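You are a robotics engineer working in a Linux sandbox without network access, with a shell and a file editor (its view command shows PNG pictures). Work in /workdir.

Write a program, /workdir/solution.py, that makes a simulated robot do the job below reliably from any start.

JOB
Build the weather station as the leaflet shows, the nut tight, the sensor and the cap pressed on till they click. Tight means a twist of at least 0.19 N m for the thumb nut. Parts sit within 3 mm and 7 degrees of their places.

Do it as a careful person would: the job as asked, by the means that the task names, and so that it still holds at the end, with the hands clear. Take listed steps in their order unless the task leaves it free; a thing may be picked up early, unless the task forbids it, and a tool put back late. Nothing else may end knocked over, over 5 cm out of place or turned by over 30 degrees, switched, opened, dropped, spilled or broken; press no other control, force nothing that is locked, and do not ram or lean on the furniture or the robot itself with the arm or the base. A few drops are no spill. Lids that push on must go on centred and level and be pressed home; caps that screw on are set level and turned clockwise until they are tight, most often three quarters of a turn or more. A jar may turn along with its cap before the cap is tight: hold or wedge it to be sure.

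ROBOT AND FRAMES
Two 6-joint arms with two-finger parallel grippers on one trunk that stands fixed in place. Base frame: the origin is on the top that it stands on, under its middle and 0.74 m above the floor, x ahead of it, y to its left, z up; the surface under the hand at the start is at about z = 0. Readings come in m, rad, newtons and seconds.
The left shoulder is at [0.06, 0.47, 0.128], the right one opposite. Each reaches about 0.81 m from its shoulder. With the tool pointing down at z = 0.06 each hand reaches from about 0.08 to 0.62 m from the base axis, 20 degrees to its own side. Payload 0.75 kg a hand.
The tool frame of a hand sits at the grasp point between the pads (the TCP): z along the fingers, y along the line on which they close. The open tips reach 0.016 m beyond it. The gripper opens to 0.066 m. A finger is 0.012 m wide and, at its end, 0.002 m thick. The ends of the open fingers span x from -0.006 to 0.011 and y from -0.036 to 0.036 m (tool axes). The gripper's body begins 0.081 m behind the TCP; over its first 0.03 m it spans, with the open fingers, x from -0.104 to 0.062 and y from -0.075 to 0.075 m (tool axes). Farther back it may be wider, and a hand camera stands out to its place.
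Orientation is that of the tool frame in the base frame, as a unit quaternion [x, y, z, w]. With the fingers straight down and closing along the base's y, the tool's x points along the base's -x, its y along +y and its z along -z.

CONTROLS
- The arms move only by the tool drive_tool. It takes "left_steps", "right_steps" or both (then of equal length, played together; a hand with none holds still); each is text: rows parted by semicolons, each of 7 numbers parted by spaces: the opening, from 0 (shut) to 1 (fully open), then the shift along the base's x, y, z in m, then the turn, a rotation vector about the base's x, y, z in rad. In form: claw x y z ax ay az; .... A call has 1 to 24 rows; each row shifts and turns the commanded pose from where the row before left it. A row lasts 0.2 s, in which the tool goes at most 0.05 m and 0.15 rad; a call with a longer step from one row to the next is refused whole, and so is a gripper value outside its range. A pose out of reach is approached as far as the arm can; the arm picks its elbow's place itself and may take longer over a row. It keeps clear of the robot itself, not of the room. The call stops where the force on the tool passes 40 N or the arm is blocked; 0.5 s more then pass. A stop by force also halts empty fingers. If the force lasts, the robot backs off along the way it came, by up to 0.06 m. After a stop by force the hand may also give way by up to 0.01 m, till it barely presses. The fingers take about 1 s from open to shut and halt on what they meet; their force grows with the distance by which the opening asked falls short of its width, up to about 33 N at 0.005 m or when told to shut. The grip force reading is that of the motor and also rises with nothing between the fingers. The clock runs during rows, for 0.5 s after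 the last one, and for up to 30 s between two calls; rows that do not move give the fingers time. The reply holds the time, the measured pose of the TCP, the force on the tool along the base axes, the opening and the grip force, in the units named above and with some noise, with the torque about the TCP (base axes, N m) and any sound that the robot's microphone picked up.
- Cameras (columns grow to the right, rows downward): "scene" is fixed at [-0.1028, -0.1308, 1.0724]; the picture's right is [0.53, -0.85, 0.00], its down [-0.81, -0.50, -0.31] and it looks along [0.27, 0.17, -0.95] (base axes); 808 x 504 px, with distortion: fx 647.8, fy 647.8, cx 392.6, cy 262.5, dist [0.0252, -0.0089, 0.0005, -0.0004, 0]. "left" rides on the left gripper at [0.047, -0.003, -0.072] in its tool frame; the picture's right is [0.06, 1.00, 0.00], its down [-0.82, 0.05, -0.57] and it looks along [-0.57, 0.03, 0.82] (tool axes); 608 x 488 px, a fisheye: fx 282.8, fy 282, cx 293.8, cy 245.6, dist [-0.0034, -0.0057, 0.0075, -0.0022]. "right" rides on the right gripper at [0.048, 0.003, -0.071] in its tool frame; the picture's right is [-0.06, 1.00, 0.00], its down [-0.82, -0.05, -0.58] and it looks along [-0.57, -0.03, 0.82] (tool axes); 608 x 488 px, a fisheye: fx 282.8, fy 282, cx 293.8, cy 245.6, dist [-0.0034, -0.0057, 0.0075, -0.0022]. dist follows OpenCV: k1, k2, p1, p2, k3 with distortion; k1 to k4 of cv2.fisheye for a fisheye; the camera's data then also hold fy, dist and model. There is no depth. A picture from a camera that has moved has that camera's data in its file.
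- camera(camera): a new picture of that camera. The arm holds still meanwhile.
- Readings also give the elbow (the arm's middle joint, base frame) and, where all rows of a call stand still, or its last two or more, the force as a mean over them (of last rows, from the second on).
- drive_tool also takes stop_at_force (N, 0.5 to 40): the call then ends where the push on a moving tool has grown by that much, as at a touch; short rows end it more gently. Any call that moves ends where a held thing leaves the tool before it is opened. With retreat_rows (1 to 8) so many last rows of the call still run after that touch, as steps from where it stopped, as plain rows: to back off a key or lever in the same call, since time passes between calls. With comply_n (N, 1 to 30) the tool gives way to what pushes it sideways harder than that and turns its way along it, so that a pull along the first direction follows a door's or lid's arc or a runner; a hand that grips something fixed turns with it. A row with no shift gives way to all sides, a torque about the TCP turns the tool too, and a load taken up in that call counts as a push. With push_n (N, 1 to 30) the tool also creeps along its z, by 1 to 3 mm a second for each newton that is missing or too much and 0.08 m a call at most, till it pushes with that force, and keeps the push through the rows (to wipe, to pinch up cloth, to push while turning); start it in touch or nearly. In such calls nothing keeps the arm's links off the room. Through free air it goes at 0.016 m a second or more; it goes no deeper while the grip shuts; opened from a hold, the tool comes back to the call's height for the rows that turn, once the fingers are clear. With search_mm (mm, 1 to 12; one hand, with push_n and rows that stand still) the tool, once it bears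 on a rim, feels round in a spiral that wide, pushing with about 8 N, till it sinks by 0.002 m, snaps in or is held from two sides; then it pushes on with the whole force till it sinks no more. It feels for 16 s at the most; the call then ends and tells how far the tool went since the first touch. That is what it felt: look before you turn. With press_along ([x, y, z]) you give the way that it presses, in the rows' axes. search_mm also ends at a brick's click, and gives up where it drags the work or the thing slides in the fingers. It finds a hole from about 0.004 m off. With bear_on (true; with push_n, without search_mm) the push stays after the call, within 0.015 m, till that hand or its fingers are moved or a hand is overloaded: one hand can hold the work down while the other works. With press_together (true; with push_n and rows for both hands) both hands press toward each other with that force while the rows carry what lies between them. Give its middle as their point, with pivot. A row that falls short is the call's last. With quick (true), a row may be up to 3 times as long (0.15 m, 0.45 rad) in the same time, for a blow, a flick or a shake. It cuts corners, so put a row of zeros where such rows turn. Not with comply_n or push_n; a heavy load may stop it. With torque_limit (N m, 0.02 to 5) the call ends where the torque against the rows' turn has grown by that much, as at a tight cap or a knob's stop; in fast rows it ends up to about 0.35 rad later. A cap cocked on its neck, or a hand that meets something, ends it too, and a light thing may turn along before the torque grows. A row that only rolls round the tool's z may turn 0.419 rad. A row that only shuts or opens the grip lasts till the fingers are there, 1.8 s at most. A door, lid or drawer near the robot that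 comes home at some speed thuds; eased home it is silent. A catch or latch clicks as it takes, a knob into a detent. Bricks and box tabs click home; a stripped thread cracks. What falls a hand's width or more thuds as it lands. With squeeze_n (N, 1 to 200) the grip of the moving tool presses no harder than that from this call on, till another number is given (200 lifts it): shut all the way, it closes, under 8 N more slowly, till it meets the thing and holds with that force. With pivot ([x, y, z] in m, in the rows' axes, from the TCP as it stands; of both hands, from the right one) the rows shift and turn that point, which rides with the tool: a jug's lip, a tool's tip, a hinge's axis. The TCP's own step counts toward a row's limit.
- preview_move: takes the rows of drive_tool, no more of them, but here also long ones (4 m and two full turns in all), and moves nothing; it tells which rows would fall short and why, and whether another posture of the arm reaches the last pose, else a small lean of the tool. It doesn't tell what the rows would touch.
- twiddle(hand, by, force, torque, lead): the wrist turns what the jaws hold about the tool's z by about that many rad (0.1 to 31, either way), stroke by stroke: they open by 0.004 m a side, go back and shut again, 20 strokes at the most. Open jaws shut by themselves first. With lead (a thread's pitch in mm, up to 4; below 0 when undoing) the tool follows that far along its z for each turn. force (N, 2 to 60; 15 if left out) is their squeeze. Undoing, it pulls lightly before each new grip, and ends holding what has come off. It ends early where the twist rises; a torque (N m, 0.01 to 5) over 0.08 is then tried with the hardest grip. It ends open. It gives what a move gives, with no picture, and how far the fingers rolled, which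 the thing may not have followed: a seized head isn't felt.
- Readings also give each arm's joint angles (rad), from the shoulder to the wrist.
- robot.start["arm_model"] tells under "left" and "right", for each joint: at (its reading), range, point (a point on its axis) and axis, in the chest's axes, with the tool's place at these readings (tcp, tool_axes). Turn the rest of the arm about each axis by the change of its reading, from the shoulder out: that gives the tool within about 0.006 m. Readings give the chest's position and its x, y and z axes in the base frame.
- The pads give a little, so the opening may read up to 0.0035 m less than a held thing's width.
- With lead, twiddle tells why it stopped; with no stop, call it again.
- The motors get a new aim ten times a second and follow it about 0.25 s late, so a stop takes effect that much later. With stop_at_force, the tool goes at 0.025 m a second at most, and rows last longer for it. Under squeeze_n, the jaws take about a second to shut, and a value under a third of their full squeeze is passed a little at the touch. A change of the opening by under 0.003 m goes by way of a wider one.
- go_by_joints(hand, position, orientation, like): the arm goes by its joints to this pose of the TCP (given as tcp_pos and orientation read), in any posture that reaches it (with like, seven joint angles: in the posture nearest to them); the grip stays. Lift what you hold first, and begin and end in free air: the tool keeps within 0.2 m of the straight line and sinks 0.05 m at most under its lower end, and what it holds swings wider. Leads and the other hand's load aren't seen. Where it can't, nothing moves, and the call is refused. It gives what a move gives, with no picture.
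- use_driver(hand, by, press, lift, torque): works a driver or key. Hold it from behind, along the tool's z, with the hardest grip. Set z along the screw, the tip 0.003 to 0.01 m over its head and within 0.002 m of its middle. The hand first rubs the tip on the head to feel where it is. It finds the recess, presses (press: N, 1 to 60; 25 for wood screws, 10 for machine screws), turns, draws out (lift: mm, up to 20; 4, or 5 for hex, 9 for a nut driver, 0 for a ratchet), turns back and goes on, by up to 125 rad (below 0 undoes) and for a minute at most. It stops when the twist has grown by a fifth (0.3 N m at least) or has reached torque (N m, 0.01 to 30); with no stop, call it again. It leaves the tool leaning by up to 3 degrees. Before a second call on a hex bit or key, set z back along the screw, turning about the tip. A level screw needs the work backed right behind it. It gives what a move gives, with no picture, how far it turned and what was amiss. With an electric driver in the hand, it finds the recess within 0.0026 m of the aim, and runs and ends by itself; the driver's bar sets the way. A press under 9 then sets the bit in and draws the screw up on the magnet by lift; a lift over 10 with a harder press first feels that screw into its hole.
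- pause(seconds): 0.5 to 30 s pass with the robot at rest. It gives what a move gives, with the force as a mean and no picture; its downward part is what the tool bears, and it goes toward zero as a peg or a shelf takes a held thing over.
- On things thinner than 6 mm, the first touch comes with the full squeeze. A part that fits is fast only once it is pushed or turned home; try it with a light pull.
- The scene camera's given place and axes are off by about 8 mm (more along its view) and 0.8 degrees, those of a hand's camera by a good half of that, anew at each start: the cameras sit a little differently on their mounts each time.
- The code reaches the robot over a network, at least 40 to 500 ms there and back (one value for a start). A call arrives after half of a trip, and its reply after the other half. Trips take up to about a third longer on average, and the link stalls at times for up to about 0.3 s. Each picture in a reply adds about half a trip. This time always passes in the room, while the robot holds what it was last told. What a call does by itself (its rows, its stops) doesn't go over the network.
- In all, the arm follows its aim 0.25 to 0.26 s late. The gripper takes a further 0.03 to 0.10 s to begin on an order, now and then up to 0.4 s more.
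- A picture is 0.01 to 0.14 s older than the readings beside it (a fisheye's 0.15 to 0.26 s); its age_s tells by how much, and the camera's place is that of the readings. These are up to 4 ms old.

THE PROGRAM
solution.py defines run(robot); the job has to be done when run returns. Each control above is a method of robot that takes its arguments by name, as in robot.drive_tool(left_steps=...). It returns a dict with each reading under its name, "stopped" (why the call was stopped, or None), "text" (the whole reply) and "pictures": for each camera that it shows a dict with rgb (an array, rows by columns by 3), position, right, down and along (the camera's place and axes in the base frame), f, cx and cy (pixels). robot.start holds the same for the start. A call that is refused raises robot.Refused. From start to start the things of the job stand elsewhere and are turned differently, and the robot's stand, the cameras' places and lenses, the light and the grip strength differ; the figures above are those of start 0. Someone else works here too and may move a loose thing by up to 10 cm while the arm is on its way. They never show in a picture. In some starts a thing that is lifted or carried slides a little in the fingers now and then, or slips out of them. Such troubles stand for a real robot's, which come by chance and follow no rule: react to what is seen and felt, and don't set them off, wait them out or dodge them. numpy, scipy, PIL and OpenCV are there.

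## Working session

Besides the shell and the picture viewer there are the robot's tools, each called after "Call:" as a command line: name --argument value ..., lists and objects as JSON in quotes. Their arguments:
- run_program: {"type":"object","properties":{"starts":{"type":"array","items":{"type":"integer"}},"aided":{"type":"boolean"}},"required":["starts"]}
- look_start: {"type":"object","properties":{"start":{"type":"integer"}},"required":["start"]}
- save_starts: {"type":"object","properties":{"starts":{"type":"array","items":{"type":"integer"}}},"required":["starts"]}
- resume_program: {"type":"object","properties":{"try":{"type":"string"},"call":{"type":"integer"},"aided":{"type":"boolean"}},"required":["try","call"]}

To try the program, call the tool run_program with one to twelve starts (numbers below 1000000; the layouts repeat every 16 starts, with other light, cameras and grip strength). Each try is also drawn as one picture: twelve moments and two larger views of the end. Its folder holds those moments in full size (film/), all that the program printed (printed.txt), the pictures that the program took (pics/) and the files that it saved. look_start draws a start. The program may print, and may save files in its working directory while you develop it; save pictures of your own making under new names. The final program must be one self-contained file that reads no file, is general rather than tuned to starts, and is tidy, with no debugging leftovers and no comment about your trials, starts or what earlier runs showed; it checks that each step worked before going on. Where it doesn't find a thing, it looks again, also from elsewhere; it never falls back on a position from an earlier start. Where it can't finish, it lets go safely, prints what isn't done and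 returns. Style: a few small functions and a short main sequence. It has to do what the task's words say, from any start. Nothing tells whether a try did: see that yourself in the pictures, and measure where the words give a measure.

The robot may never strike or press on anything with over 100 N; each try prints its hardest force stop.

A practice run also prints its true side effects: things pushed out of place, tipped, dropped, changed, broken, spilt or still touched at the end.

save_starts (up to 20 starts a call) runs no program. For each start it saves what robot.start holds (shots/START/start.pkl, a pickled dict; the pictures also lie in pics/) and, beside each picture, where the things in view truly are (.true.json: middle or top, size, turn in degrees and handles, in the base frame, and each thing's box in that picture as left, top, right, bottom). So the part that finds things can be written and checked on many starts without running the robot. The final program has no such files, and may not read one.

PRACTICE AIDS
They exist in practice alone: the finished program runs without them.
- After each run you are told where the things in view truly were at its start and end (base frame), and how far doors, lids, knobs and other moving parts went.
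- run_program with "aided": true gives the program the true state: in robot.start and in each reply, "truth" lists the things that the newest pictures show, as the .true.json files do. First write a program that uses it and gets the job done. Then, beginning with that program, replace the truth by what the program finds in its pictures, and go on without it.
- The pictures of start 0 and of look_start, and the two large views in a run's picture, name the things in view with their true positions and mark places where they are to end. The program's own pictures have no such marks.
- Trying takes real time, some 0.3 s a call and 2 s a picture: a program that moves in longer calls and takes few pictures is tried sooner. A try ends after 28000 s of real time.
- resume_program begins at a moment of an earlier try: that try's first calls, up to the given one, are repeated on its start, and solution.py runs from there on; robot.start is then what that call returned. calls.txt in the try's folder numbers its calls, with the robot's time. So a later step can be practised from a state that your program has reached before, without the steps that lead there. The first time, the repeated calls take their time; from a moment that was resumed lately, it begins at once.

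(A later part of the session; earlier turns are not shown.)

```bash
cd /workdir && cat src/40_fit.py src/42_find.py src/45_space.py
```

```text
# ---------------------------------------------------------------- fitting outlines

BRIGHT = np.ones(3) / 3
SHADES = {"white": [BRIGHT, -0.6 * BRIGHT], "metal": [BRIGHT, -BRIGHT], "crease": [BRIGHT, -BRIGHT],
          "black": [-BRIGHT], "grey": [-BRIGHT], "hole": [-BRIGHT],
          "green": [(-1.1, 1, -0.3)], "red": [(1, -1.3, 0)], "orange": [(1, -0.3, -0.9)], "blue": [(-1.2, 0, 1)],
          "yellow": [(0.5, 0.5, -1.1), BRIGHT / 2], "wood": [(0.9, 0.3, -1)]}


def hidden(view, points, bodies, own=None):
    """Which points lie behind another piece, or before one of their own piece's colour."""
    result = np.zeros(len(points), bool)
    for body in bodies:
        into = inverse(body.pose)
        eye, local = apply(into, view.camera[:3, 3]), apply(into, points)
        for solid in body.shape:
            if solid is not own:
                result |= solid.entered(eye, local) < (1e9 if own and solid.colour == own.colour else 1)
    return result


def visible_outline(view, body, bodies):
    """For each traced piece: its visible outline points, their normals, edges, a pixel's size and the edges' pixels."""
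    eye = view.camera[:3, 3]
    for solid in body.shape:
        if solid.traced:
            points, outward, along = solid.outline(apply(inverse(body.pose), eye))
            points, outward, along = apply(body.pose, points), outward @ body.pose[:3, :3].T, along @ body.pose[:3, :3].T
            pixel = length(points - eye) / view.focal
            probe = points + (1.5 * outward + 5 * unit(eye - points)) * pixel[:, None]
            keep = view.shows(view.pixels(points)) & ~hidden(view, probe, bodies + view.hands, solid)
            size = np.minimum(length(np.cross(along, unit(points - eye))) / pixel, 6)
            if keep.any():
                yield solid, points[keep], outward[keep], along[keep], pixel[keep], size[keep]


def edges_across(view, colour, points, outward, along, pixel, reach):
    """Along each point's normal, by half pixels: where the colour ends, in pixels outward, and how sharply, or 0."""
    steps = np.arange(-reach - 1, reach + 1.1, 0.5)
    line = points[:, None] + outward[:, None] * (pixel[:, None] * steps)[..., None]
    colours = np.mean([sample(view.rgb, view.pixels(line + along[:, None] * s)) for s in (-0.3, 0.3)], axis=0)
    colours = cv2.GaussianBlur(colours, (5, 1), 1.1)
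    drop = np.max((colours[:, :-2] - colours[:, 2:]) @ np.transpose(SHADES[colour]), axis=2)
    before, peak, after = drop[:, :-2], drop[:, 1:-1], drop[:, 2:]
    fine = np.clip(0.25 * (before - after) / np.minimum(before - 2 * peak + after, -1e-6), -0.25, 0.25)
    return steps[2:-2] + fine, peak * (peak >= np.maximum(np.maximum(before, after), 0))


def clearness(sharpness):
    return np.clip((sharpness - 2) / 6, 0, 1)


def best_shift(views, body, bodies, spread):
    """The shift of the body that puts most of its outline on edges in each of the views."""
    stride = max(0.8 * MM, spread.max() / 5)
    shifts = np.stack(np.meshgrid(*[np.arange(-n, n + 1) * stride for n in np.ceil(2.5 * spread / stride)]), axis=-1).reshape(-1, 3)
    odds = length(shifts / spread)
    shifts, scores = shifts[odds < 3], -0.02 * len(views) * odds[odds < 3] ** 2
    for view in views:
        votes, total = 0, 20
        for solid, points, outward, along, pixel, size in visible_outline(view, body, bodies):
            reach = int(length(shifts).max() / pixel.min()) + 2
            sharpness = edges_across(view, solid.colour, points, outward, along, pixel, reach)[1]
            worth = clearness(sharpness) + 0.5 * clearness(sharpness / 4)
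            worth = sum(cv2.dilate(worth, np.ones((1, 2 * round(k * stride / pixel.mean()) + 1))) for k in (1, 2)) / 2
            index = np.rint(shifts @ (2 * outward.T / pixel)).astype(int) + 2 * reach
            votes, total = votes + worth[np.arange(len(points)), index] @ size, total + size.sum()
        scores += votes / total
    return shifts[np.argmax(scores)]


def outline_misses(view, body, bodies, reach):
    """Per outline point: its miss in pixels, the edge's clearness, its length and its slopes for a step of the body."""
    rows = [np.zeros((0, 9))]
    for solid, points, outward, along, pixel, size in visible_outline(view, body, bodies):
        span = np.clip(round(reach / pixel.mean()), 2, 25)
        misses, sharpness = edges_across(view, solid.colour, points, outward, along, pixel, span)
        best = np.arange(len(points)), np.argmax(np.sqrt(sharpness) * np.exp(-0.7 * (misses / span) ** 2), axis=1)
        slopes = np.hstack([outward, np.cross(points - body.pose[:3, 3], outward)]) / pixel[:, None]
        rows.append(np.column_stack([misses[best], clearness(sharpness[best]), size, slopes]))
    rows = np.vstack(rows)
    return rows[:, 0], rows[:, 1], rows[:, 2], rows[:, 3:]


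def best_spin(views, body, bodies, span):
    """The body's pose, spun about its z by up to span degrees, that puts most of its outline on edges."""
    def score(frame):
        body.pose = frame
        miss, clear, size = map(np.concatenate, zip(*(outline_misses(view, body, bodies, 1.5 * MM)[:3] for view in views)))
        return size @ (clear / (1 + (miss / 2) ** 2) - 0.4)

    return max([body.pose @ turned(angle * DEG * Z) for angle in range(-span, span + 1, 3)], key=score)


def fit(views, spreads, others=(), reach=None, play=0.5 * MM):
    """Moves bodies till their outlines lie on the pictures' edges, and notes how much of each does.

    spreads gives for each body how far off its pose may be, along and about the base's axes.
    Edges are sought within reach, else by a vote. Each camera but the last may give way by about play.
    """
    bodies = list(spreads)
    priors, cameras = [body.pose for body in bodies], [view.camera for view in views]
    plays = [[play if view is not views[-1] else 1e-6] * 3 for view in views]
    stiffness = np.concatenate([*spreads.values(), *plays]) ** -2.0
    for body in () if reach else bodies:
        body.pose = shifted(body.pose, best_shift(views, body, bodies + list(others), spreads[body][:3]))
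    for span in np.r_[np.geomspace(reach or 2 * MM, 0.8 * MM, 5), 0.6 * MM, 0.6 * MM]:
        strayed = [step_between(prior, body.pose) for prior, body in zip(priors, bodies)]
        strayed += [view.camera[:3, 3] - camera[:3, 3] for camera, view in zip(cameras, views)]
        system, pull = np.diag(stiffness), -stiffness * np.concatenate(strayed)
        for b, body in enumerate(bodies):
            good = body.seen = 0
            for v, view in enumerate(views):
                miss, clear, size, slopes = outline_misses(view, body, bodies + list(others), span)
                scale = max(0.8, 0.5 * span * view.focal / length(body.pose[:3, 3] - view.camera[:3, 3]))
                slopes = np.hstack([slopes, -slopes[:, :3]])
                weighted = slopes.T * (0.3 * clear * size / (1 + (miss / scale) ** 2) ** 2 / scale)
                index = np.r_[6 * b + np.arange(6), 6 * len(bodies) + 3 * v + np.arange(3)]
                system[np.ix_(index, index)] += weighted @ slopes
                pull[index] += weighted @ miss
                good, body.seen = good + np.sum(size * clear * (abs(miss) < 1.2)), body.seen + size.sum()
            body.match = good / max(body.seen, 15)
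        change = np.linalg.solve(system, pull)
        for body, step in zip(bodies, change[:6 * len(bodies)].reshape(-1, 6)):
            body.pose = stepped(body.pose, step)
        for view, step in zip(views, change[6 * len(bodies):].reshape(-1, 3)):
            view.camera = shifted(view.camera, step)
    for view, camera in zip(views, cameras):
        view.camera = camera


def spread(across, up, lean, spin):
    """How far off a pose may be, in mm and degrees."""
    return np.array([across * MM, across * MM, up * MM, lean * DEG, lean * DEG, spin * DEG])


# ---------------------------------------------------------------- finding things on the table

CELL = 1.6 * MM
TABLE_GRID = np.stack(np.meshgrid(np.arange(-0.18, 0.74, CELL), np.arange(-0.58, 0.58, CELL), indexing="ij"), axis=-1)
PAINT = {"table": (170, 170, 170), "metal": (165, 165, 165), "white": (222, 217, 217), "crease": (222, 217, 217), "grey": (110, 110, 110),
         "black": (40, 40, 40), "hole": (60, 50, 45), "green": (75, 150, 95), "yellow": (205, 170, 80),
         "blue": (70, 120, 205), "red": (195, 65, 65), "orange": (230, 145, 70), "wood": (220, 200, 165)}
HUES = np.float32([[0.33, 0.33, 0.33], [1.6, -1.6, 0], [0.6, 0.6, -1.2]])
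UPRIGHT, ON_FACE, ON_SIDE, UPSIDE_DOWN = (turn(np.array(v) * DEG) for v in ([0, 0, 0], [90, 0, 0], [0, 90, 0], [180, 0, 0]))


def rests(axes, yaws=(0,)):
    return [turn(yaw * DEG * Z) @ axes for yaw in yaws]


ALL_ROUND = range(0, 360, 30)
RESTS = {"board": rests(UPRIGHT, range(-108, -71, 3)),
         "foot": rests(UPRIGHT, range(0, 360, 20)),
         "louvre": rests(UPRIGHT),
         "roof": rests(UPRIGHT),
         "hub": rests(UPRIGHT, range(0, 120, 20)),
         "cup": rests(turn(-10.5 * DEG * Y) @ ON_FACE, range(0, 360, 12)),
         "bearing": rests(UPRIGHT),
         "nut": rests(UPRIGHT),
         "cap": rests(UPRIGHT) + rests(ON_FACE, ALL_ROUND),
         "sensor": rests(UPRIGHT, range(0, 180, 30)) + rests(ON_FACE, ALL_ROUND)}
PARTS = {"foot": 1, "louvre": 4, "roof": 1, "hub": 1, "cup": 3, "bearing": 1, "nut": 1, "cap": 1, "sensor": 1}
TALL = ("post", "stand", "leaflet")
BOARD_TOP = 11 * MM
NOWHERE = pose([9, 9, 0])


def in_hues(image):
    return cv2.GaussianBlur((np.float32(image) - np.float32(PAINT["table"])) @ HUES.T, (0, 0), 0.7)


def table_maps(views, things):
    """The table seen from above, made of the three best views of each place: their median, and the darkest, without glints."""
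    layers = np.full((3, *TABLE_GRID.shape[:2], 3), PAINT["table"], np.uint8)
    worths, size = np.zeros(layers.shape[:3], np.float32), TABLE_GRID.shape[1::-1]
    coarse = cv2.resize(TABLE_GRID, (size[0] // 5, size[1] // 5))
    coarse = np.dstack([coarse, 13 * MM + BOARD_TOP * on_board(coarse, things, 12 * MM)])
    for view in views:
        pixels, ways = cv2.resize(np.float32(view.pixels(coarse)), size), view.camera[:3, 3] - coarse
        seen = sample(view.open_area([thing for thing in things if thing.kind in TALL], 4), pixels)
        worth, colours = cv2.resize(np.float32(ways[..., 2] / length(ways) ** 1.5), size) * seen, sample(view.rgb, pixels)
        ground = np.median(colours[worth >= 0.5 * worth.max()][::9], axis=0)
        colours = cv2.transform(colours, np.diag(PAINT["table"] / np.maximum(ground, 30)))
        cells = np.nonzero(worth > worths.min(axis=0))
        slot = worths[:, *cells].argmin(axis=0)
        layers[slot, *cells], worths[slot, *cells] = colours[cells], worth[cells]
    best = np.take_along_axis(layers, worths.argmax(axis=0)[None, ..., None], axis=0)
    layers = np.float32(np.sort(np.where((worths > 0.6 * worths.max(axis=0))[..., None], layers, best), axis=0))
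    wood = on_board(TABLE_GRID, things)
    if wood.any():
        layers[:, wood] *= PAINT["table"] / np.median(layers[1, wood], axis=0)
    return [in_hues(layers[1]), in_hues(layers[0])]


def on_board(points, things, margin=0.0):
    result = np.zeros(points.shape[:-1], bool)
    for board in of_kind(things, "board"):
        result |= np.all(abs((points[..., :2] - board.pose[:2, 3]) @ board.pose[:2, :2]) < np.array([0.12, 0.075]) + margin, axis=-1)
    return result


def of_kind(things, *kinds):
    return [thing for thing in things if thing.kind in kinds]


def without(things, *bodies):
    return [thing for thing in things if thing not in bodies]


def lost(things):
    return [thing for thing in things if thing.pose is NOWHERE]


def top_view(body):
    """How the body looks in the table's map, and the cell of its origin in that picture."""
    corners = body.corners()[:, :2] / CELL
    rim = 4 + 0.04 * body.radius / CELL
    low, high = np.floor(corners.min(axis=0) - rim).astype(int), np.ceil(corners.max(axis=0) + rim).astype(int)
    image = np.full((*(high - low) * 4, 3), PAINT["table"], np.uint8)
    for solid in sorted(body.shape, key=lambda solid: apply(body.pose, solid.corners)[:, 2].max()):
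        points = (apply(body.pose, solid.corners)[:, :2] / CELL - low) * 4 + 1.5
        cv2.fillConvexPoly(image, cv2.convexHull(points[:, ::-1].round().astype(np.int32)), PAINT[solid.colour])
    return in_hues(cv2.resize(image, None, fx=0.25, fy=0.25, interpolation=cv2.INTER_AREA)), -low


def likely_poses(chart, kind):
    """Poses at which the map looks like a thing of this kind, each with its score."""
    for axes in RESTS[kind]:
        template, origin = top_view(Body(kind, pose(axes=axes)))
        size, evened = template.shape[1::-1], 0.3 if kind == "board" else 0.9
        template -= evened * template.mean(axis=(0, 1))
        mean, square = (cv2.blur(image, size, anchor=(0, 0)) for image in (chart, chart * chart))
        power, chart_power = np.mean(template ** 2) * 3, (square - evened * (2 - evened) * mean * mean) @ np.ones(3, np.float32)
        score = cv2.matchTemplate(chart, template, cv2.TM_CCORR) / np.prod(size)
        score /= np.sqrt(power * (chart_power + 0.25 * power))[:len(score), :score.shape[1]]
        for _ in range(PARTS.get(kind, 1) + 3):
            _, best, _, cell = cv2.minMaxLoc(score)
            cv2.circle(score, cell, min(size) // 2, 0, -1)
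            yield best, pose([*TABLE_GRID[tuple(origin + cell[::-1])], 0], axes)


def best_views(views, body, things, count):
    middle = body.middle()
    clear = [view for view in views if view.shows(view.pixels(middle), 12) and not hidden(view, middle[None], view.hands + things)[0]]
    return sorted(clear, key=lambda view: length(view.camera[:3, 3] - middle) - 0.5 * view.camera[2, 3])[:count]


def resting(kind, frame, things):
    """The pose of a thing of this kind at this place, set down on the table or the board."""
    body = Body(kind, frame)
    return shifted(frame, (BOARD_TOP * on_board(body.middle(), things) - body.corners()[:, 2].min()) * Z)


def clashes(body, things):
    return any(length((thing.middle() - body.middle())[:2]) < 0.7 * max(thing.shape[0].radius, body.shape[0].radius)
               for thing in of_kind(things, *PARTS))


def refit(views, body, others):
    """Fits the body, near its pose, in the views that show it best, and tells how well it matches."""
    near = [thing for thing in others if length(thing.middle() - body.middle()) < 0.2]
    flat = body.kind in ("board", "foot")
    fit(best_views(views, body, near, 8 if flat else 5), {body: spread(6, 5, 0.5 if flat else 12, 15)}, near,
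        reach=(14 if body.kind == "board" else 7) * MM, play=0.3 * MM)
    return body.match


def find(views, charts, body, others):
    """Tries the places where the maps look most like the lost body till its outline fits."""
    peaks = sorted((peak for chart in charts for peak in likely_poses(chart, body.kind)), key=lambda peak: -peak[0])
    tried = [(0.55, NOWHERE)]
    for _, frame in peaks:
        body.pose = resting(body.kind, frame, others)
        if len(tried) < 30 and tried[-1][0] < 0.75 and not clashes(body, others):
            tried.append((refit(views, body, others), body.pose))
    body.match, body.pose = max(tried, key=lambda entry: entry[0])


def take_stock(views, things):
    """Keeps the parts that are still where they were, and looks for the others."""
    for part in without(of_kind(things, *PARTS), *lost(things)):
        if refit(views, part, without(things, part)) < 0.55:
            part.pose = NOWHERE
    for kinds in (["board"], PARTS):
        if sought := lost(of_kind(things, *kinds)):
            charts = table_maps(views, things)
            for body in sought:
                find(views, charts, body, without(things, body))


def find_leaflet(points):
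    """The leaflet is the sloping plane that most points over the table lie on."""
    points = points[(abs(points[:, 2] - 0.16) < 0.12) & (length(points[:, :2] - [0.45, 0]) < 0.5)]
    normals = np.array([turn(yaw * DEG * Z) @ turn(-LEAFLET_LEAN * X) @ -Y for yaw in range(-180, 180, 2)])
    counts = np.array([np.histogram(points @ normal, 100, (-1, 1))[0] for normal in normals])
    best, depth = np.unravel_index(counts.argmax(), counts.shape)
    guess = np.array([*-normals[best, :2], 0.02 * depth - 0.99]) / normals[best, 2]
    slopes, lying = plane_through(points, np.geomspace(0.04, 0.005, 6), guess)
    axes = turn((bearing_of(slopes) - np.pi / 2) * Z)
    middle = np.quantile(points[lying] @ axes[:, 0], [0.002, 0.998]).mean()
    return Body("leaflet", pose(axes @ [middle, -slopes[2] / length(slopes[:2]), 0], axes))


# ---------------------------------------------------------------- free space

ROOMY = 25 * MM
PALM = np.array([[52, 0, -80, 16], [32, 0, -87, 13], [-12, 0, -118, 33], [-52, 0, -126, 17], [0, 0, -158, 43], [0, 0, -200, 43],
                 *[[x, y, -94, 20] for x in (-11, 7) for y in (-28, 0, 28)],
                 *[[x, y, -88, 22] for x in (-11, 7) for y in (-61, 61)],
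                 *[[x, y, z, 19] for x, z in ((-77, -120), (-97, -111)) for y in (-10, 10)]]) * MM
FINGER = np.array([[0.3, 1.8, 13, 2.4], [6.5, 1.8, 13, 2.4], [-1.5, 4, 5, 4.3], [6.7, 4, 5, 4.3], [-4.5, 7, -7, 6.5], [7.7, 7, -7, 6.5],
                   [-8, 11, -22, 9.5], [9, 11, -22, 9.5], [-13, 17, -44, 15], [10, 17, -44, 15], [-2, 17, -66, 19]]) * MM


def hand_balls(gap):
    """Balls (x, y, z, radius) that fill the hand, in the tool's axes."""
    finger = FINGER + [0, gap / 2, 0, 0]
    return np.vstack([finger, finger * [1, -1, 1, 1], PALM])


def placed(frame, balls):
    return np.column_stack([apply(frame, balls[:, :3]), balls[:, 3]])


def rod(start, end, radii):
    return np.column_stack([np.linspace(start, end, len(radii)), np.array(radii) * MM])


def link_balls(hand, q):
    root, _, elbow, wrist, _, _ = chain(hand, q)[1]
    return np.vstack([rod(root, elbow, [75, 55, 45, 45, 50, 60]), rod(elbow, wrist, [60, 58, 50, 35, 35, 42, 45, 45])[1:-1]])


def ball_gap(first, second):
    return (cdist(first[:, :3], second[:, :3]) - first[:, 3:] - second[:, 3]).min(initial=ROOMY)


def body_gaps(balls, bodies):
    """The distance of each ball from the table and the bodies, up to ROOMY."""
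    gaps = np.minimum(ROOMY, balls[:, 2] - balls[:, 3])
    apart = cdist([body.pose[:3, 3] for body in bodies], balls[:, :3]) - balls[:, 3]
    for body, distances in zip(bodies, apart):
        near = distances < body.radius + ROOMY
        if near.any():
            gaps[near] = np.minimum(gaps[near], body.distance(balls[near, :3]) - balls[near, 3])
    return gaps


def between(start, end, stride=0.05):
    return np.linspace(start, end, int(length((end - start) * [1, 1, 0.8, 0.5, 0.5, 0.3]) / stride) + 2)[1:]


def find_way(room, start, end):
    """Joint angles to pass on a way from start to end; room(q) tells how much room the arm has at q."""
    ends = [(q, room(q)) for q in (start, end)]

    def free(way, wanted):
        return all(room(q) > min(wanted, *(have + 0.04 * length(q - at) - 3 * MM for at, have in ends)) for q in way)

    if free(between(start, end), 0.9 * ROOMY):
        return [end]
    trees = [[start]], [[end]]
    for boldness in np.linspace(0, 1, 200):
        via = start + (end - start) * np.clip(DICE.uniform(-0.3, 1.3), 0, 1)
        via = np.clip(via + DICE.normal([0, -0.6, -0.2, 0, 0, 0], [1, 0.7, 1, 1, 1, 1]) * (0.25 + 0.6 * boldness), *JOINT_RANGE)
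        wanted, reached = (0.9 - 0.5 * boldness) * ROOMY, []
        for tree in trees if free([via], wanted) else ():
            nearest = sorted(tree, key=lambda way: length(way[-1] - via) + 0.5 * len(way))[:2]
            way = next((way for way in nearest if free(between(way[-1], via), wanted)), None)
            if way:
                tree.append(way + [via])
                reached.append(way)
        if len(reached) == 2:
            return reached[0][1:] + [via] + reached[1][::-1]
    return None
```

```bash
cd /workdir && cat src/50_arm.py src/55_look.py
```

```text
# ---------------------------------------------------------------- driving an arm

OPEN = 66 * MM
STILL = np.zeros(6)


def pointing(yaw, tilt=0.0, roll=0.0):
    """The axes of a tool that points down, then leans by tilt toward the heading yaw."""
    return turn(yaw * Z) @ turn((np.pi - tilt) * Y) @ turn(roll * Z)


class Arm:
    """One arm. Its joints sag and stick, so it keeps count of its command and aims beyond its goals."""
    SAG = np.array([0, 2.75, 2.35, 10, 5, 0]) * 1e-3
    STICK = np.array([2.0, 2.8, 6.8, 2.3, 3.0, 2.0]) * 1e-3
    STICK_UNDER_WEIGHT = np.array([0, 1.55, 0, 0, 0, 0]) * 1e-3
    SOFTNESS = np.array([7, 7.0, 6.0, 22, 12, 15]) * 1e-3

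    def __init__(self, robot, hand, things):
        self.robot, self.hand, self.things = robot, hand, things
        self.model, self.barred = ArmModel(hand), Body("barred", pose(shoulder(hand) * (X + Y)))
        self.other = self.held = self.grip = self.taken_from = None
        self.opening, self.width, self.trim, self.heard, self.whim = OPEN, 0, np.zeros(6), "", 0
        self.note(robot.start)
        self.aim = self.felt_aim
        self.stated_mount = inverse(chain(hand, self.q)[0]) @ stated_camera(robot.start["pictures"][hand])

    def note(self, reply):
        read = pose(reply[f"{self.hand}_tcp_pos"], Rotation.from_quat(reply[f"{self.hand}_orientation"]).as_matrix())
        self.stand_at(joints_for(self.hand, read))
        self.gap, self.force = reply[f"{self.hand}_finger_gap"], np.array(reply[f"{self.hand}_wrist_force"])
        _, points, axes = chain(self.hand, self.q)
        torques = np.cross(axes, points[3] - points) @ self.force + axes @ reply[f"{self.hand}_ft_torque"]
        self.twist = -torques[5]  #dev
        self.heard += reply.get("heard") or ""
        self.felt_aim = chain(self.hand, self.beyond(self.q, 0) - self.trim - self.SOFTNESS * torques)[0]

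    def clicked(self):
        return self.heard.rfind("snap") > self.heard.rfind("pop")

    def grips(self):
        return max(self.width - 5 * MM, 1.5 * MM) < self.gap < self.width + 2 * MM

    def stand_at(self, q):
        self.q, self.tool = q, self.model.tool(q)
        if self.held:
            self.held.pose = self.tool @ self.grip

    def beyond(self, q, senses):
        """The joint angles to ask for so that joints turning in these senses come to rest at q."""
        weight = weight_torques(*chain(self.hand, q))
        return q + self.trim - self.SAG * weight + senses * (self.STICK + self.STICK_UNDER_WEIGHT * abs(weight))

    def drive(self, steps, **options):
        """Plays these rows. A stop or a push changes the command, which is then read from the force."""
        rows = [" ".join(f"{value:.6f}" for value in (min(self.opening / OPEN, 1), *step)) for step in steps]
        self.aim = functools.reduce(stepped, steps, self.aim)
        for first in range(0, len(rows), 24):
            reply = self.robot.drive_tool(**{f"{self.hand}_steps": ";".join(rows[first:first + 24])}, **options)
            self.note(reply)
            self.other.note(reply)
            if reply["stopped"]:
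                break
        if reply["stopped"] or "push_n" in options or "out of reach" in reply["text"]:
            self.aim, self.other.aim = self.felt_aim, self.other.felt_aim
        return reply

    def open_to(self, opening):
        self.opening = opening
        self.drive([STILL, STILL])

    def follow(self, way, pace=45 * MM, free=True):
        """Passes these joint angles and slackens the command, lest the joints creep on. Free ways trim the aim."""
        senses = np.tanh(np.diff([self.q, *way], axis=0) / 0.002)
        aims, steps = [joints_for(self.hand, self.aim), *map(self.beyond, way, senses)], []
        for start, end in zip(aims, aims[1:]):
            for count in itertools.count(2):
                tools = [chain(self.hand, q)[0] for q in np.linspace(start, end, count)]
                part = np.array([step_between(a, b) for a, b in zip(tools, tools[1:])])
                if length(part[:, :3]).max() < pace and length(part[:, 3:]).max() < 3 * pace:
                    steps += list(part)
                    break
        slacken = step_between(tools[-1], chain(self.hand, self.beyond(way[-1], 0))[0])
        reply = self.drive(steps + [STILL, STILL, slacken])
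        if free and (reply["stopped"] or "robot's body" in reply["text"]):
            raise Trouble(reply["stopped"] or f"the {self.hand} arm came too close to the robot")
        self.trim = np.clip(self.trim + 0.5 * free * abs(senses[-1]) * (way[-1] - self.q), -0.018, 0.018)
        return reply

    def slide(self, *tools, pace=10 * MM, free=True):
        """Goes to these poses in straight lines."""
        way = []
        for start, end in zip((self.tool, *tools), tools):
            step = step_between(start, end)
            shares = np.linspace(0, 1, int(length(step[:3]) / (16 * MM) + length(step[3:]) / 0.2) + 2)[1:]
            way += [self.model.joints(stepped(start, share * step)) for share in shares]
        if abs(np.diff([self.q, *way], axis=0)).max() > 0.8:
            raise Trouble(f"the {self.hand} arm cannot follow a straight line there")
        return self.follow(way, pace, free)

    def settle(self, tool, across, up, point=np.zeros(3)):
        """Corrects till this point of the tool is where the pose puts it, with as few of the coarse joints as will do."""
        allowed = np.array([across, across, up, *[1.2 * DEG] * 3])
        for _ in range(8):
            miss = step_between(self.tool @ pose(point), tool @ pose(point)) / allowed
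            say("settle", (miss * allowed)[:3] / MM, (miss * allowed)[3:] / DEG)  #dev
            if max(length(miss[:2]), *abs(miss[2:])) < 1:
                break
            _, points, axes = chain(self.hand, self.q)
            slopes = np.hstack([np.cross(axes, apply(self.tool, point) - points), axes]) / allowed
            for coarse in ((0, 0, 0), (0, 0, 1), (1, 0, 0), (0, 1, 0), (0, 1, 1), (1, 1, 1)):
                change = np.linalg.lstsq(slopes.T * [*coarse, 1, 1, 1], miss)[0]
                if length(miss - change @ slopes) < 0.7:
                    break
            self.follow([self.q + change])

    def pressing(self, force):
        """The joint angles to make for so that the fingertips, held where they are, press down with this force."""
        _, points, axes = chain(self.hand, self.q)
        return self.q - force * self.SOFTNESS * np.cross(axes, apply(self.tool, PAD) - points)[:, 2]

    def press(self, force):
        return self.follow([self.pressing(force)], 10 * MM, free=False)

    def roll_to(self, angle, stride=0.38, **options):
        count = int(abs(angle - self.q[5]) / stride) + 1
        return self.drive([np.r_[0, 0, 0, self.aim[:3, 2] * (angle - self.q[5]) / count]] * count, **options)

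    def balls(self, q=None, gap=None):
        """The balls that fill the hand with what it holds, and those of the links."""
        q = self.q if q is None else q
        balls = hand_balls(self.gap if gap is None else gap)
        if self.held:
            balls = np.vstack([balls, placed(self.grip, self.held.balls())])
        return placed(self.model.tool(q), balls), link_balls(self.hand, q)

    def own_room(self, hand, links):
        """How far the hand is from its own upper arm, and from the room round its stand that the robot bars to it."""
        return min(ball_gap(hand, links[:8]), np.min(self.barred.distance(hand[:, :3]) - hand[:, 3]))

    def room(self, q, others=np.zeros((0, 4))):
        """How far the arm is at these joint angles from the things, itself and the other balls."""
        hand, links = self.balls(q)
        whole = np.vstack([hand, links[3:]])
        return min(body_gaps(whole, [thing for thing in self.things if thing is not self.held]).min(),
                   self.own_room(hand, links), ball_gap(whole, others))

    def strain(self, tools, gap, bodies):
        """How awkward a way through these poses is among these bodies: 0 with room all round, infinite if it cannot be taken."""
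        roughly, worst = np.array([joints_for(self.hand, tool) for tool in tools]), 0
        if slack(roughly) < -0.2 or abs(np.diff(roughly, axis=0)).max() > 0.9:
            return np.inf
        for tool in tools:
            q = self.model.joints(tool, 2)
            hand, links = placed(tool, hand_balls(min(gap, OPEN))), link_balls(self.hand, q)
            whole = np.vstack([hand, links[3:]])
            gaps, far = body_gaps(whole, bodies), np.minimum(abs((whole[:, :3] - tool[:3, 3]) @ tool[:3, 2] - 13 * MM), 0.1)
            ease = min(slack(q) / 0.35, (self.own_room(hand, links) - 3 * MM) / (20 * MM), 1)
            if ease < 0 or np.any(gaps < 0.06 * far - 1.5 * MM):
                return np.inf
            worst = max(worst, np.sum(np.maximum(1 - gaps / (3 * MM + 0.2 * far), 0) ** 2) + 3 * (1 - ease) ** 2)
        return worst + self.whim * DICE.random()

    def way_to(self, q, others):
        return find_way(lambda at: self.room(at, others), self.q, q)

    def travel(self, tool):
        """Goes to this pose by a free way; the other arm steps aside if it has to."""
        q = self.model.joints(tool)
        others = np.vstack(self.other.balls())
        way = self.way_to(q, others) if ball_gap(np.vstack(self.balls(q)), others) > 10 * MM else None
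        if way is None and not self.other.held:
            self.other.withdraw()
            way = self.way_to(q, np.vstack(self.other.balls()))
        if way is None or slack(q) < -0.1:
            raise Trouble(f"the {self.hand} arm finds no free way")
        self.trim /= 2
        self.follow(way)

    def withdraw(self):
        """Goes back to the arm's own side."""
        way = self.way_to(self.model.joints(survey_pose(self.hand, *REST)), np.vstack(self.other.balls()))
        if way is None:
            raise Trouble(f"the {self.hand} arm finds no way back")
        self.follow(way)

    def sweep(self, tools):
        """The balls that fill the arm at these poses."""
        return np.vstack([balls for tool in tools for balls in self.balls(self.model.joints(tool), OPEN)])

    def claim(self, tools):
        """Has the other arm keep clear of these poses."""
        if ball_gap(self.sweep(tools), np.vstack(self.other.balls())) < 15 * MM:
            self.other.withdraw()

    def look(self):
        reply = self.robot.camera(camera=self.hand)
        picture, self.heard = reply["pictures"][self.hand], self.heard + (reply.get("heard") or "")
        self.stand_at(joints_for(self.hand, stated_camera(picture) @ inverse(self.stated_mount)))
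        view = View(picture, self.model, self.q, self.gap)
        view.hands.append(fingers(self.other.tool, self.other.gap))
        view.n = self.robot.n  #dev
        return view


def stated_camera(picture):
    axes = Rotation.from_matrix(np.transpose([picture["right"], picture["down"], picture["along"]]))
    return pose(picture["position"], axes.as_matrix())


def slack(q):
    """How far the joints are from the ends of their ranges."""
    return min((q - JOINT_RANGE[0]).min(), (JOINT_RANGE[1] - q).min())


# ---------------------------------------------------------------- looking

# Poses of the left tool: x, y, z, then yaw, tilt and roll in degrees. The right tool takes their mirror images.
REST = (0.27, 0.38, 0.24, 10, 0, 0)
SURVEY = [(0.30, 0.30, 0.25, 0, 0, 0), (0.30, 0.44, 0.22, -15, -10, 0), (0.30, 0.42, 0.13, 55, 35, 0),
          (0.22, 0.31, 0.22, 135, -15, 0), (0.07, 0.22, 0.23, 120, -20, 0), (-0.02, 0.20, 0.24, 130, 5, 0),
          (0.10, 0.21, 0.24, 20, 10, 0), (0.19, 0.15, 0.25, 60, -25, 0), (0.27, 0.05, 0.25, 20, 25, 0),
          (0.33, 0.19, 0.26, 10, -22, 0), (0.30, 0.14, 0.29, 35, 70, 75), (0.29, 0.15, 0.29, 75, 65, -70),
          (0.27, 0.15, 0.25, 115, 20, 0), (0.30, 0.24, 0.24, -50, 15, 0), (0.22, 0.29, 0.15, 20, 30, 0)]
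STEADY = spread(3, 1, 0.6, 4)


def survey_pose(hand, x, y, z, yaw, tilt, roll):
    return pose([x, y * SIDE[hand], z], pointing(-SIDE[hand] * yaw * DEG, tilt * DEG, SIDE[hand] * roll * DEG))


def withdraw_both(arms):
    for arm in sorted(arms, key=lambda arm: -arm.tool[1, 3] * SIDE[arm.hand]):
        arm.withdraw()


def look_all_round(arms, stray):
    """Views of the whole table, from places that lie by about stray off the usual ones."""
    views = []
    withdraw_both(arms)
    for arm, row in itertools.product(arms, SURVEY):
        tool = stepped(survey_pose(arm.hand, *row), DICE.normal(0, stray, 6) * [1, 1, 0.3, 3, 3, 6])
        q = arm.model.joints(tool)
        if slack(q) > -0.1 and arm.room(q) > 10 * MM:
            arm.travel(tool)
            views.append(arm.look())
    return views


def get_bearings(arms, views):
    """Calibrates the arms, and puts the leaflet in the place of the unseen room."""
    things, models, matches = arms[0].things, [arm.model for arm in arms], match_views(views)
    if calibrate(models, views, matches) > 0.002:
        raise Trouble("the cameras could not be calibrated")
    level(models, views, landmarks(views, matches))
    things[:] = without(things, *of_kind(things, "unseen")) + [find_leaflet(landmarks(views, matches))]
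    for arm in arms:
        arm.stand_at(arm.q)


def survey(arms):
    """Finds all that is on the table; for what it misses it looks once more, from other places."""
    things = arms[0].things
    for _ in range(2):
        first = bool(of_kind(things, "unseen"))
        views = look_all_round(arms, 0 if first else 25 * MM)
        if first:
            get_bearings(arms, views)
        take_stock(views, things)
        say("stock", *[f"{b.kind} {b.match:.2f} {(b.pose[:3, 3] / MM).round()}" for b in of_kind(things, "board", *PARTS)])  #dev
        if not lost(things):
            break
    for rotor in of_kind(things, "rotor"):
        rotor.pose[:2, 3] = the(things, "foot").pose[:2, 3]


def the(things, kind):
    thing = of_kind(things, kind)[0]
    if thing.pose is NOWHERE:
        raise Trouble(f"the {kind} is nowhere to be seen")
    return thing


def viewpoint(point, azimuth, elevation, distance, squint):
    """The tool's pose whose camera sees the point from this direction, by squint off the line of the fingers."""
    axes = pointing(azimuth + np.pi, np.pi / 2 - elevation - squint)
    eye = point + distance * (np.cos(elevation) * heading(azimuth) + np.sin(elevation) * Z)
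    return pose(eye - axes @ CAMERA_MOUNT["left"][:3, 3], axes)


def eye_of(tool):
    return apply(tool, CAMERA_MOUNT["left"][:3, 3])


def in_sight(eye, points, balls, bodies):
    """The share of the points that neither the balls nor the bodies hide from the eye."""
    lines = points[:, None] + unit(eye - points)[:, None] * np.arange(5, 130, 4)[:, None] * MM
    probes = np.column_stack([lines.reshape(-1, 3), np.zeros(lines[..., 0].size)])
    gaps = np.minimum((cdist(probes[:, :3], balls[:, :3]) - balls[:, 3]).min(axis=1), body_gaps(probes, bodies))
    return np.mean(gaps.reshape(len(points), -1).min(axis=1) > 0)


def watch(worker, points, tools, elevation):
    """Takes the idle arm to where it sees the points across the worker's own view, clear of the worker's coming poses."""
    arm, middle = worker.other, points.mean(axis=0)
    sweep, hand = worker.sweep([worker.tool, *tools]), placed(tools[0], hand_balls(worker.gap))
    bodies = [thing for thing in arm.things if thing is not worker.held]
    own = unit(eye_of(tools[0]) - middle)

    def flaw(tool):
        line = eye_of(tool) - middle
        return (2 * (unit(line) @ own) ** 2 + 2 * (np.arcsin(unit(line)[2]) - elevation) ** 2 + 6 * abs(length(line) - 0.14)
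                + 0.25 * (tool is not arm.tool) + 9 * (angle_between(-unit(line), (tool @ CAMERA_MOUNT[arm.hand])[:3, 2]) > 0.6))

    choices = [viewpoint(middle, azimuth * DEG, elevation + rise * DEG, distance, squint * DEG) for azimuth in range(0, 360, 15)
               for rise in (-10, 0, 15) for distance in (0.14, 0.17, 0.21, 0.27) for squint in (5, 25, 45)]
    best, least = None, np.inf
    for tool in sorted([arm.tool] + choices, key=flaw):
        if flaw(tool) < least and slack(joints_for(arm.hand, tool)) > 0.05 and arm.room(arm.model.joints(tool, 2), sweep) > 18 * MM:
            blocked = 1 - in_sight(eye_of(tool), points, np.vstack([hand, placed(tool, hand_balls(arm.gap)[:2 * len(FINGER)])]), bodies)
            best, least = min((best, least), (tool, flaw(tool) + 3 * blocked), key=lambda choice: choice[1])
    say("watch", least, best is arm.tool)  #dev
    if best is None:
        raise Trouble("there is no place to watch from")
    if best is not arm.tool:
        arm.travel(best)


def observe(arm, base, spreads=(), spin=24):
    """Fits the base and these other things in new pictures of both hands, over a wider range if need be."""
    spreads = {**dict(spreads), base: STEADY}
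    views, priors, others = [arm.other.look(), arm.look()], {body: body.pose for body in spreads}, without(arm.things, *spreads)
    for widening in (1, 3):
        fit(views, {body: widening * spreads[body] for body in spreads}, others)
        if base.kind == "rotor":
            base.pose = best_spin(views, base, arm.things, spin)
            fit(views, spreads, others, reach=1.5 * MM)
        missing = [body.kind for body in spreads if body.match < 0.5 - 0.03 * widening]
        if not missing:
            return views
        for body in spreads:
            body.pose = priors[body]
    raise Trouble(f"the {missing[0]} is not where it should be")
```

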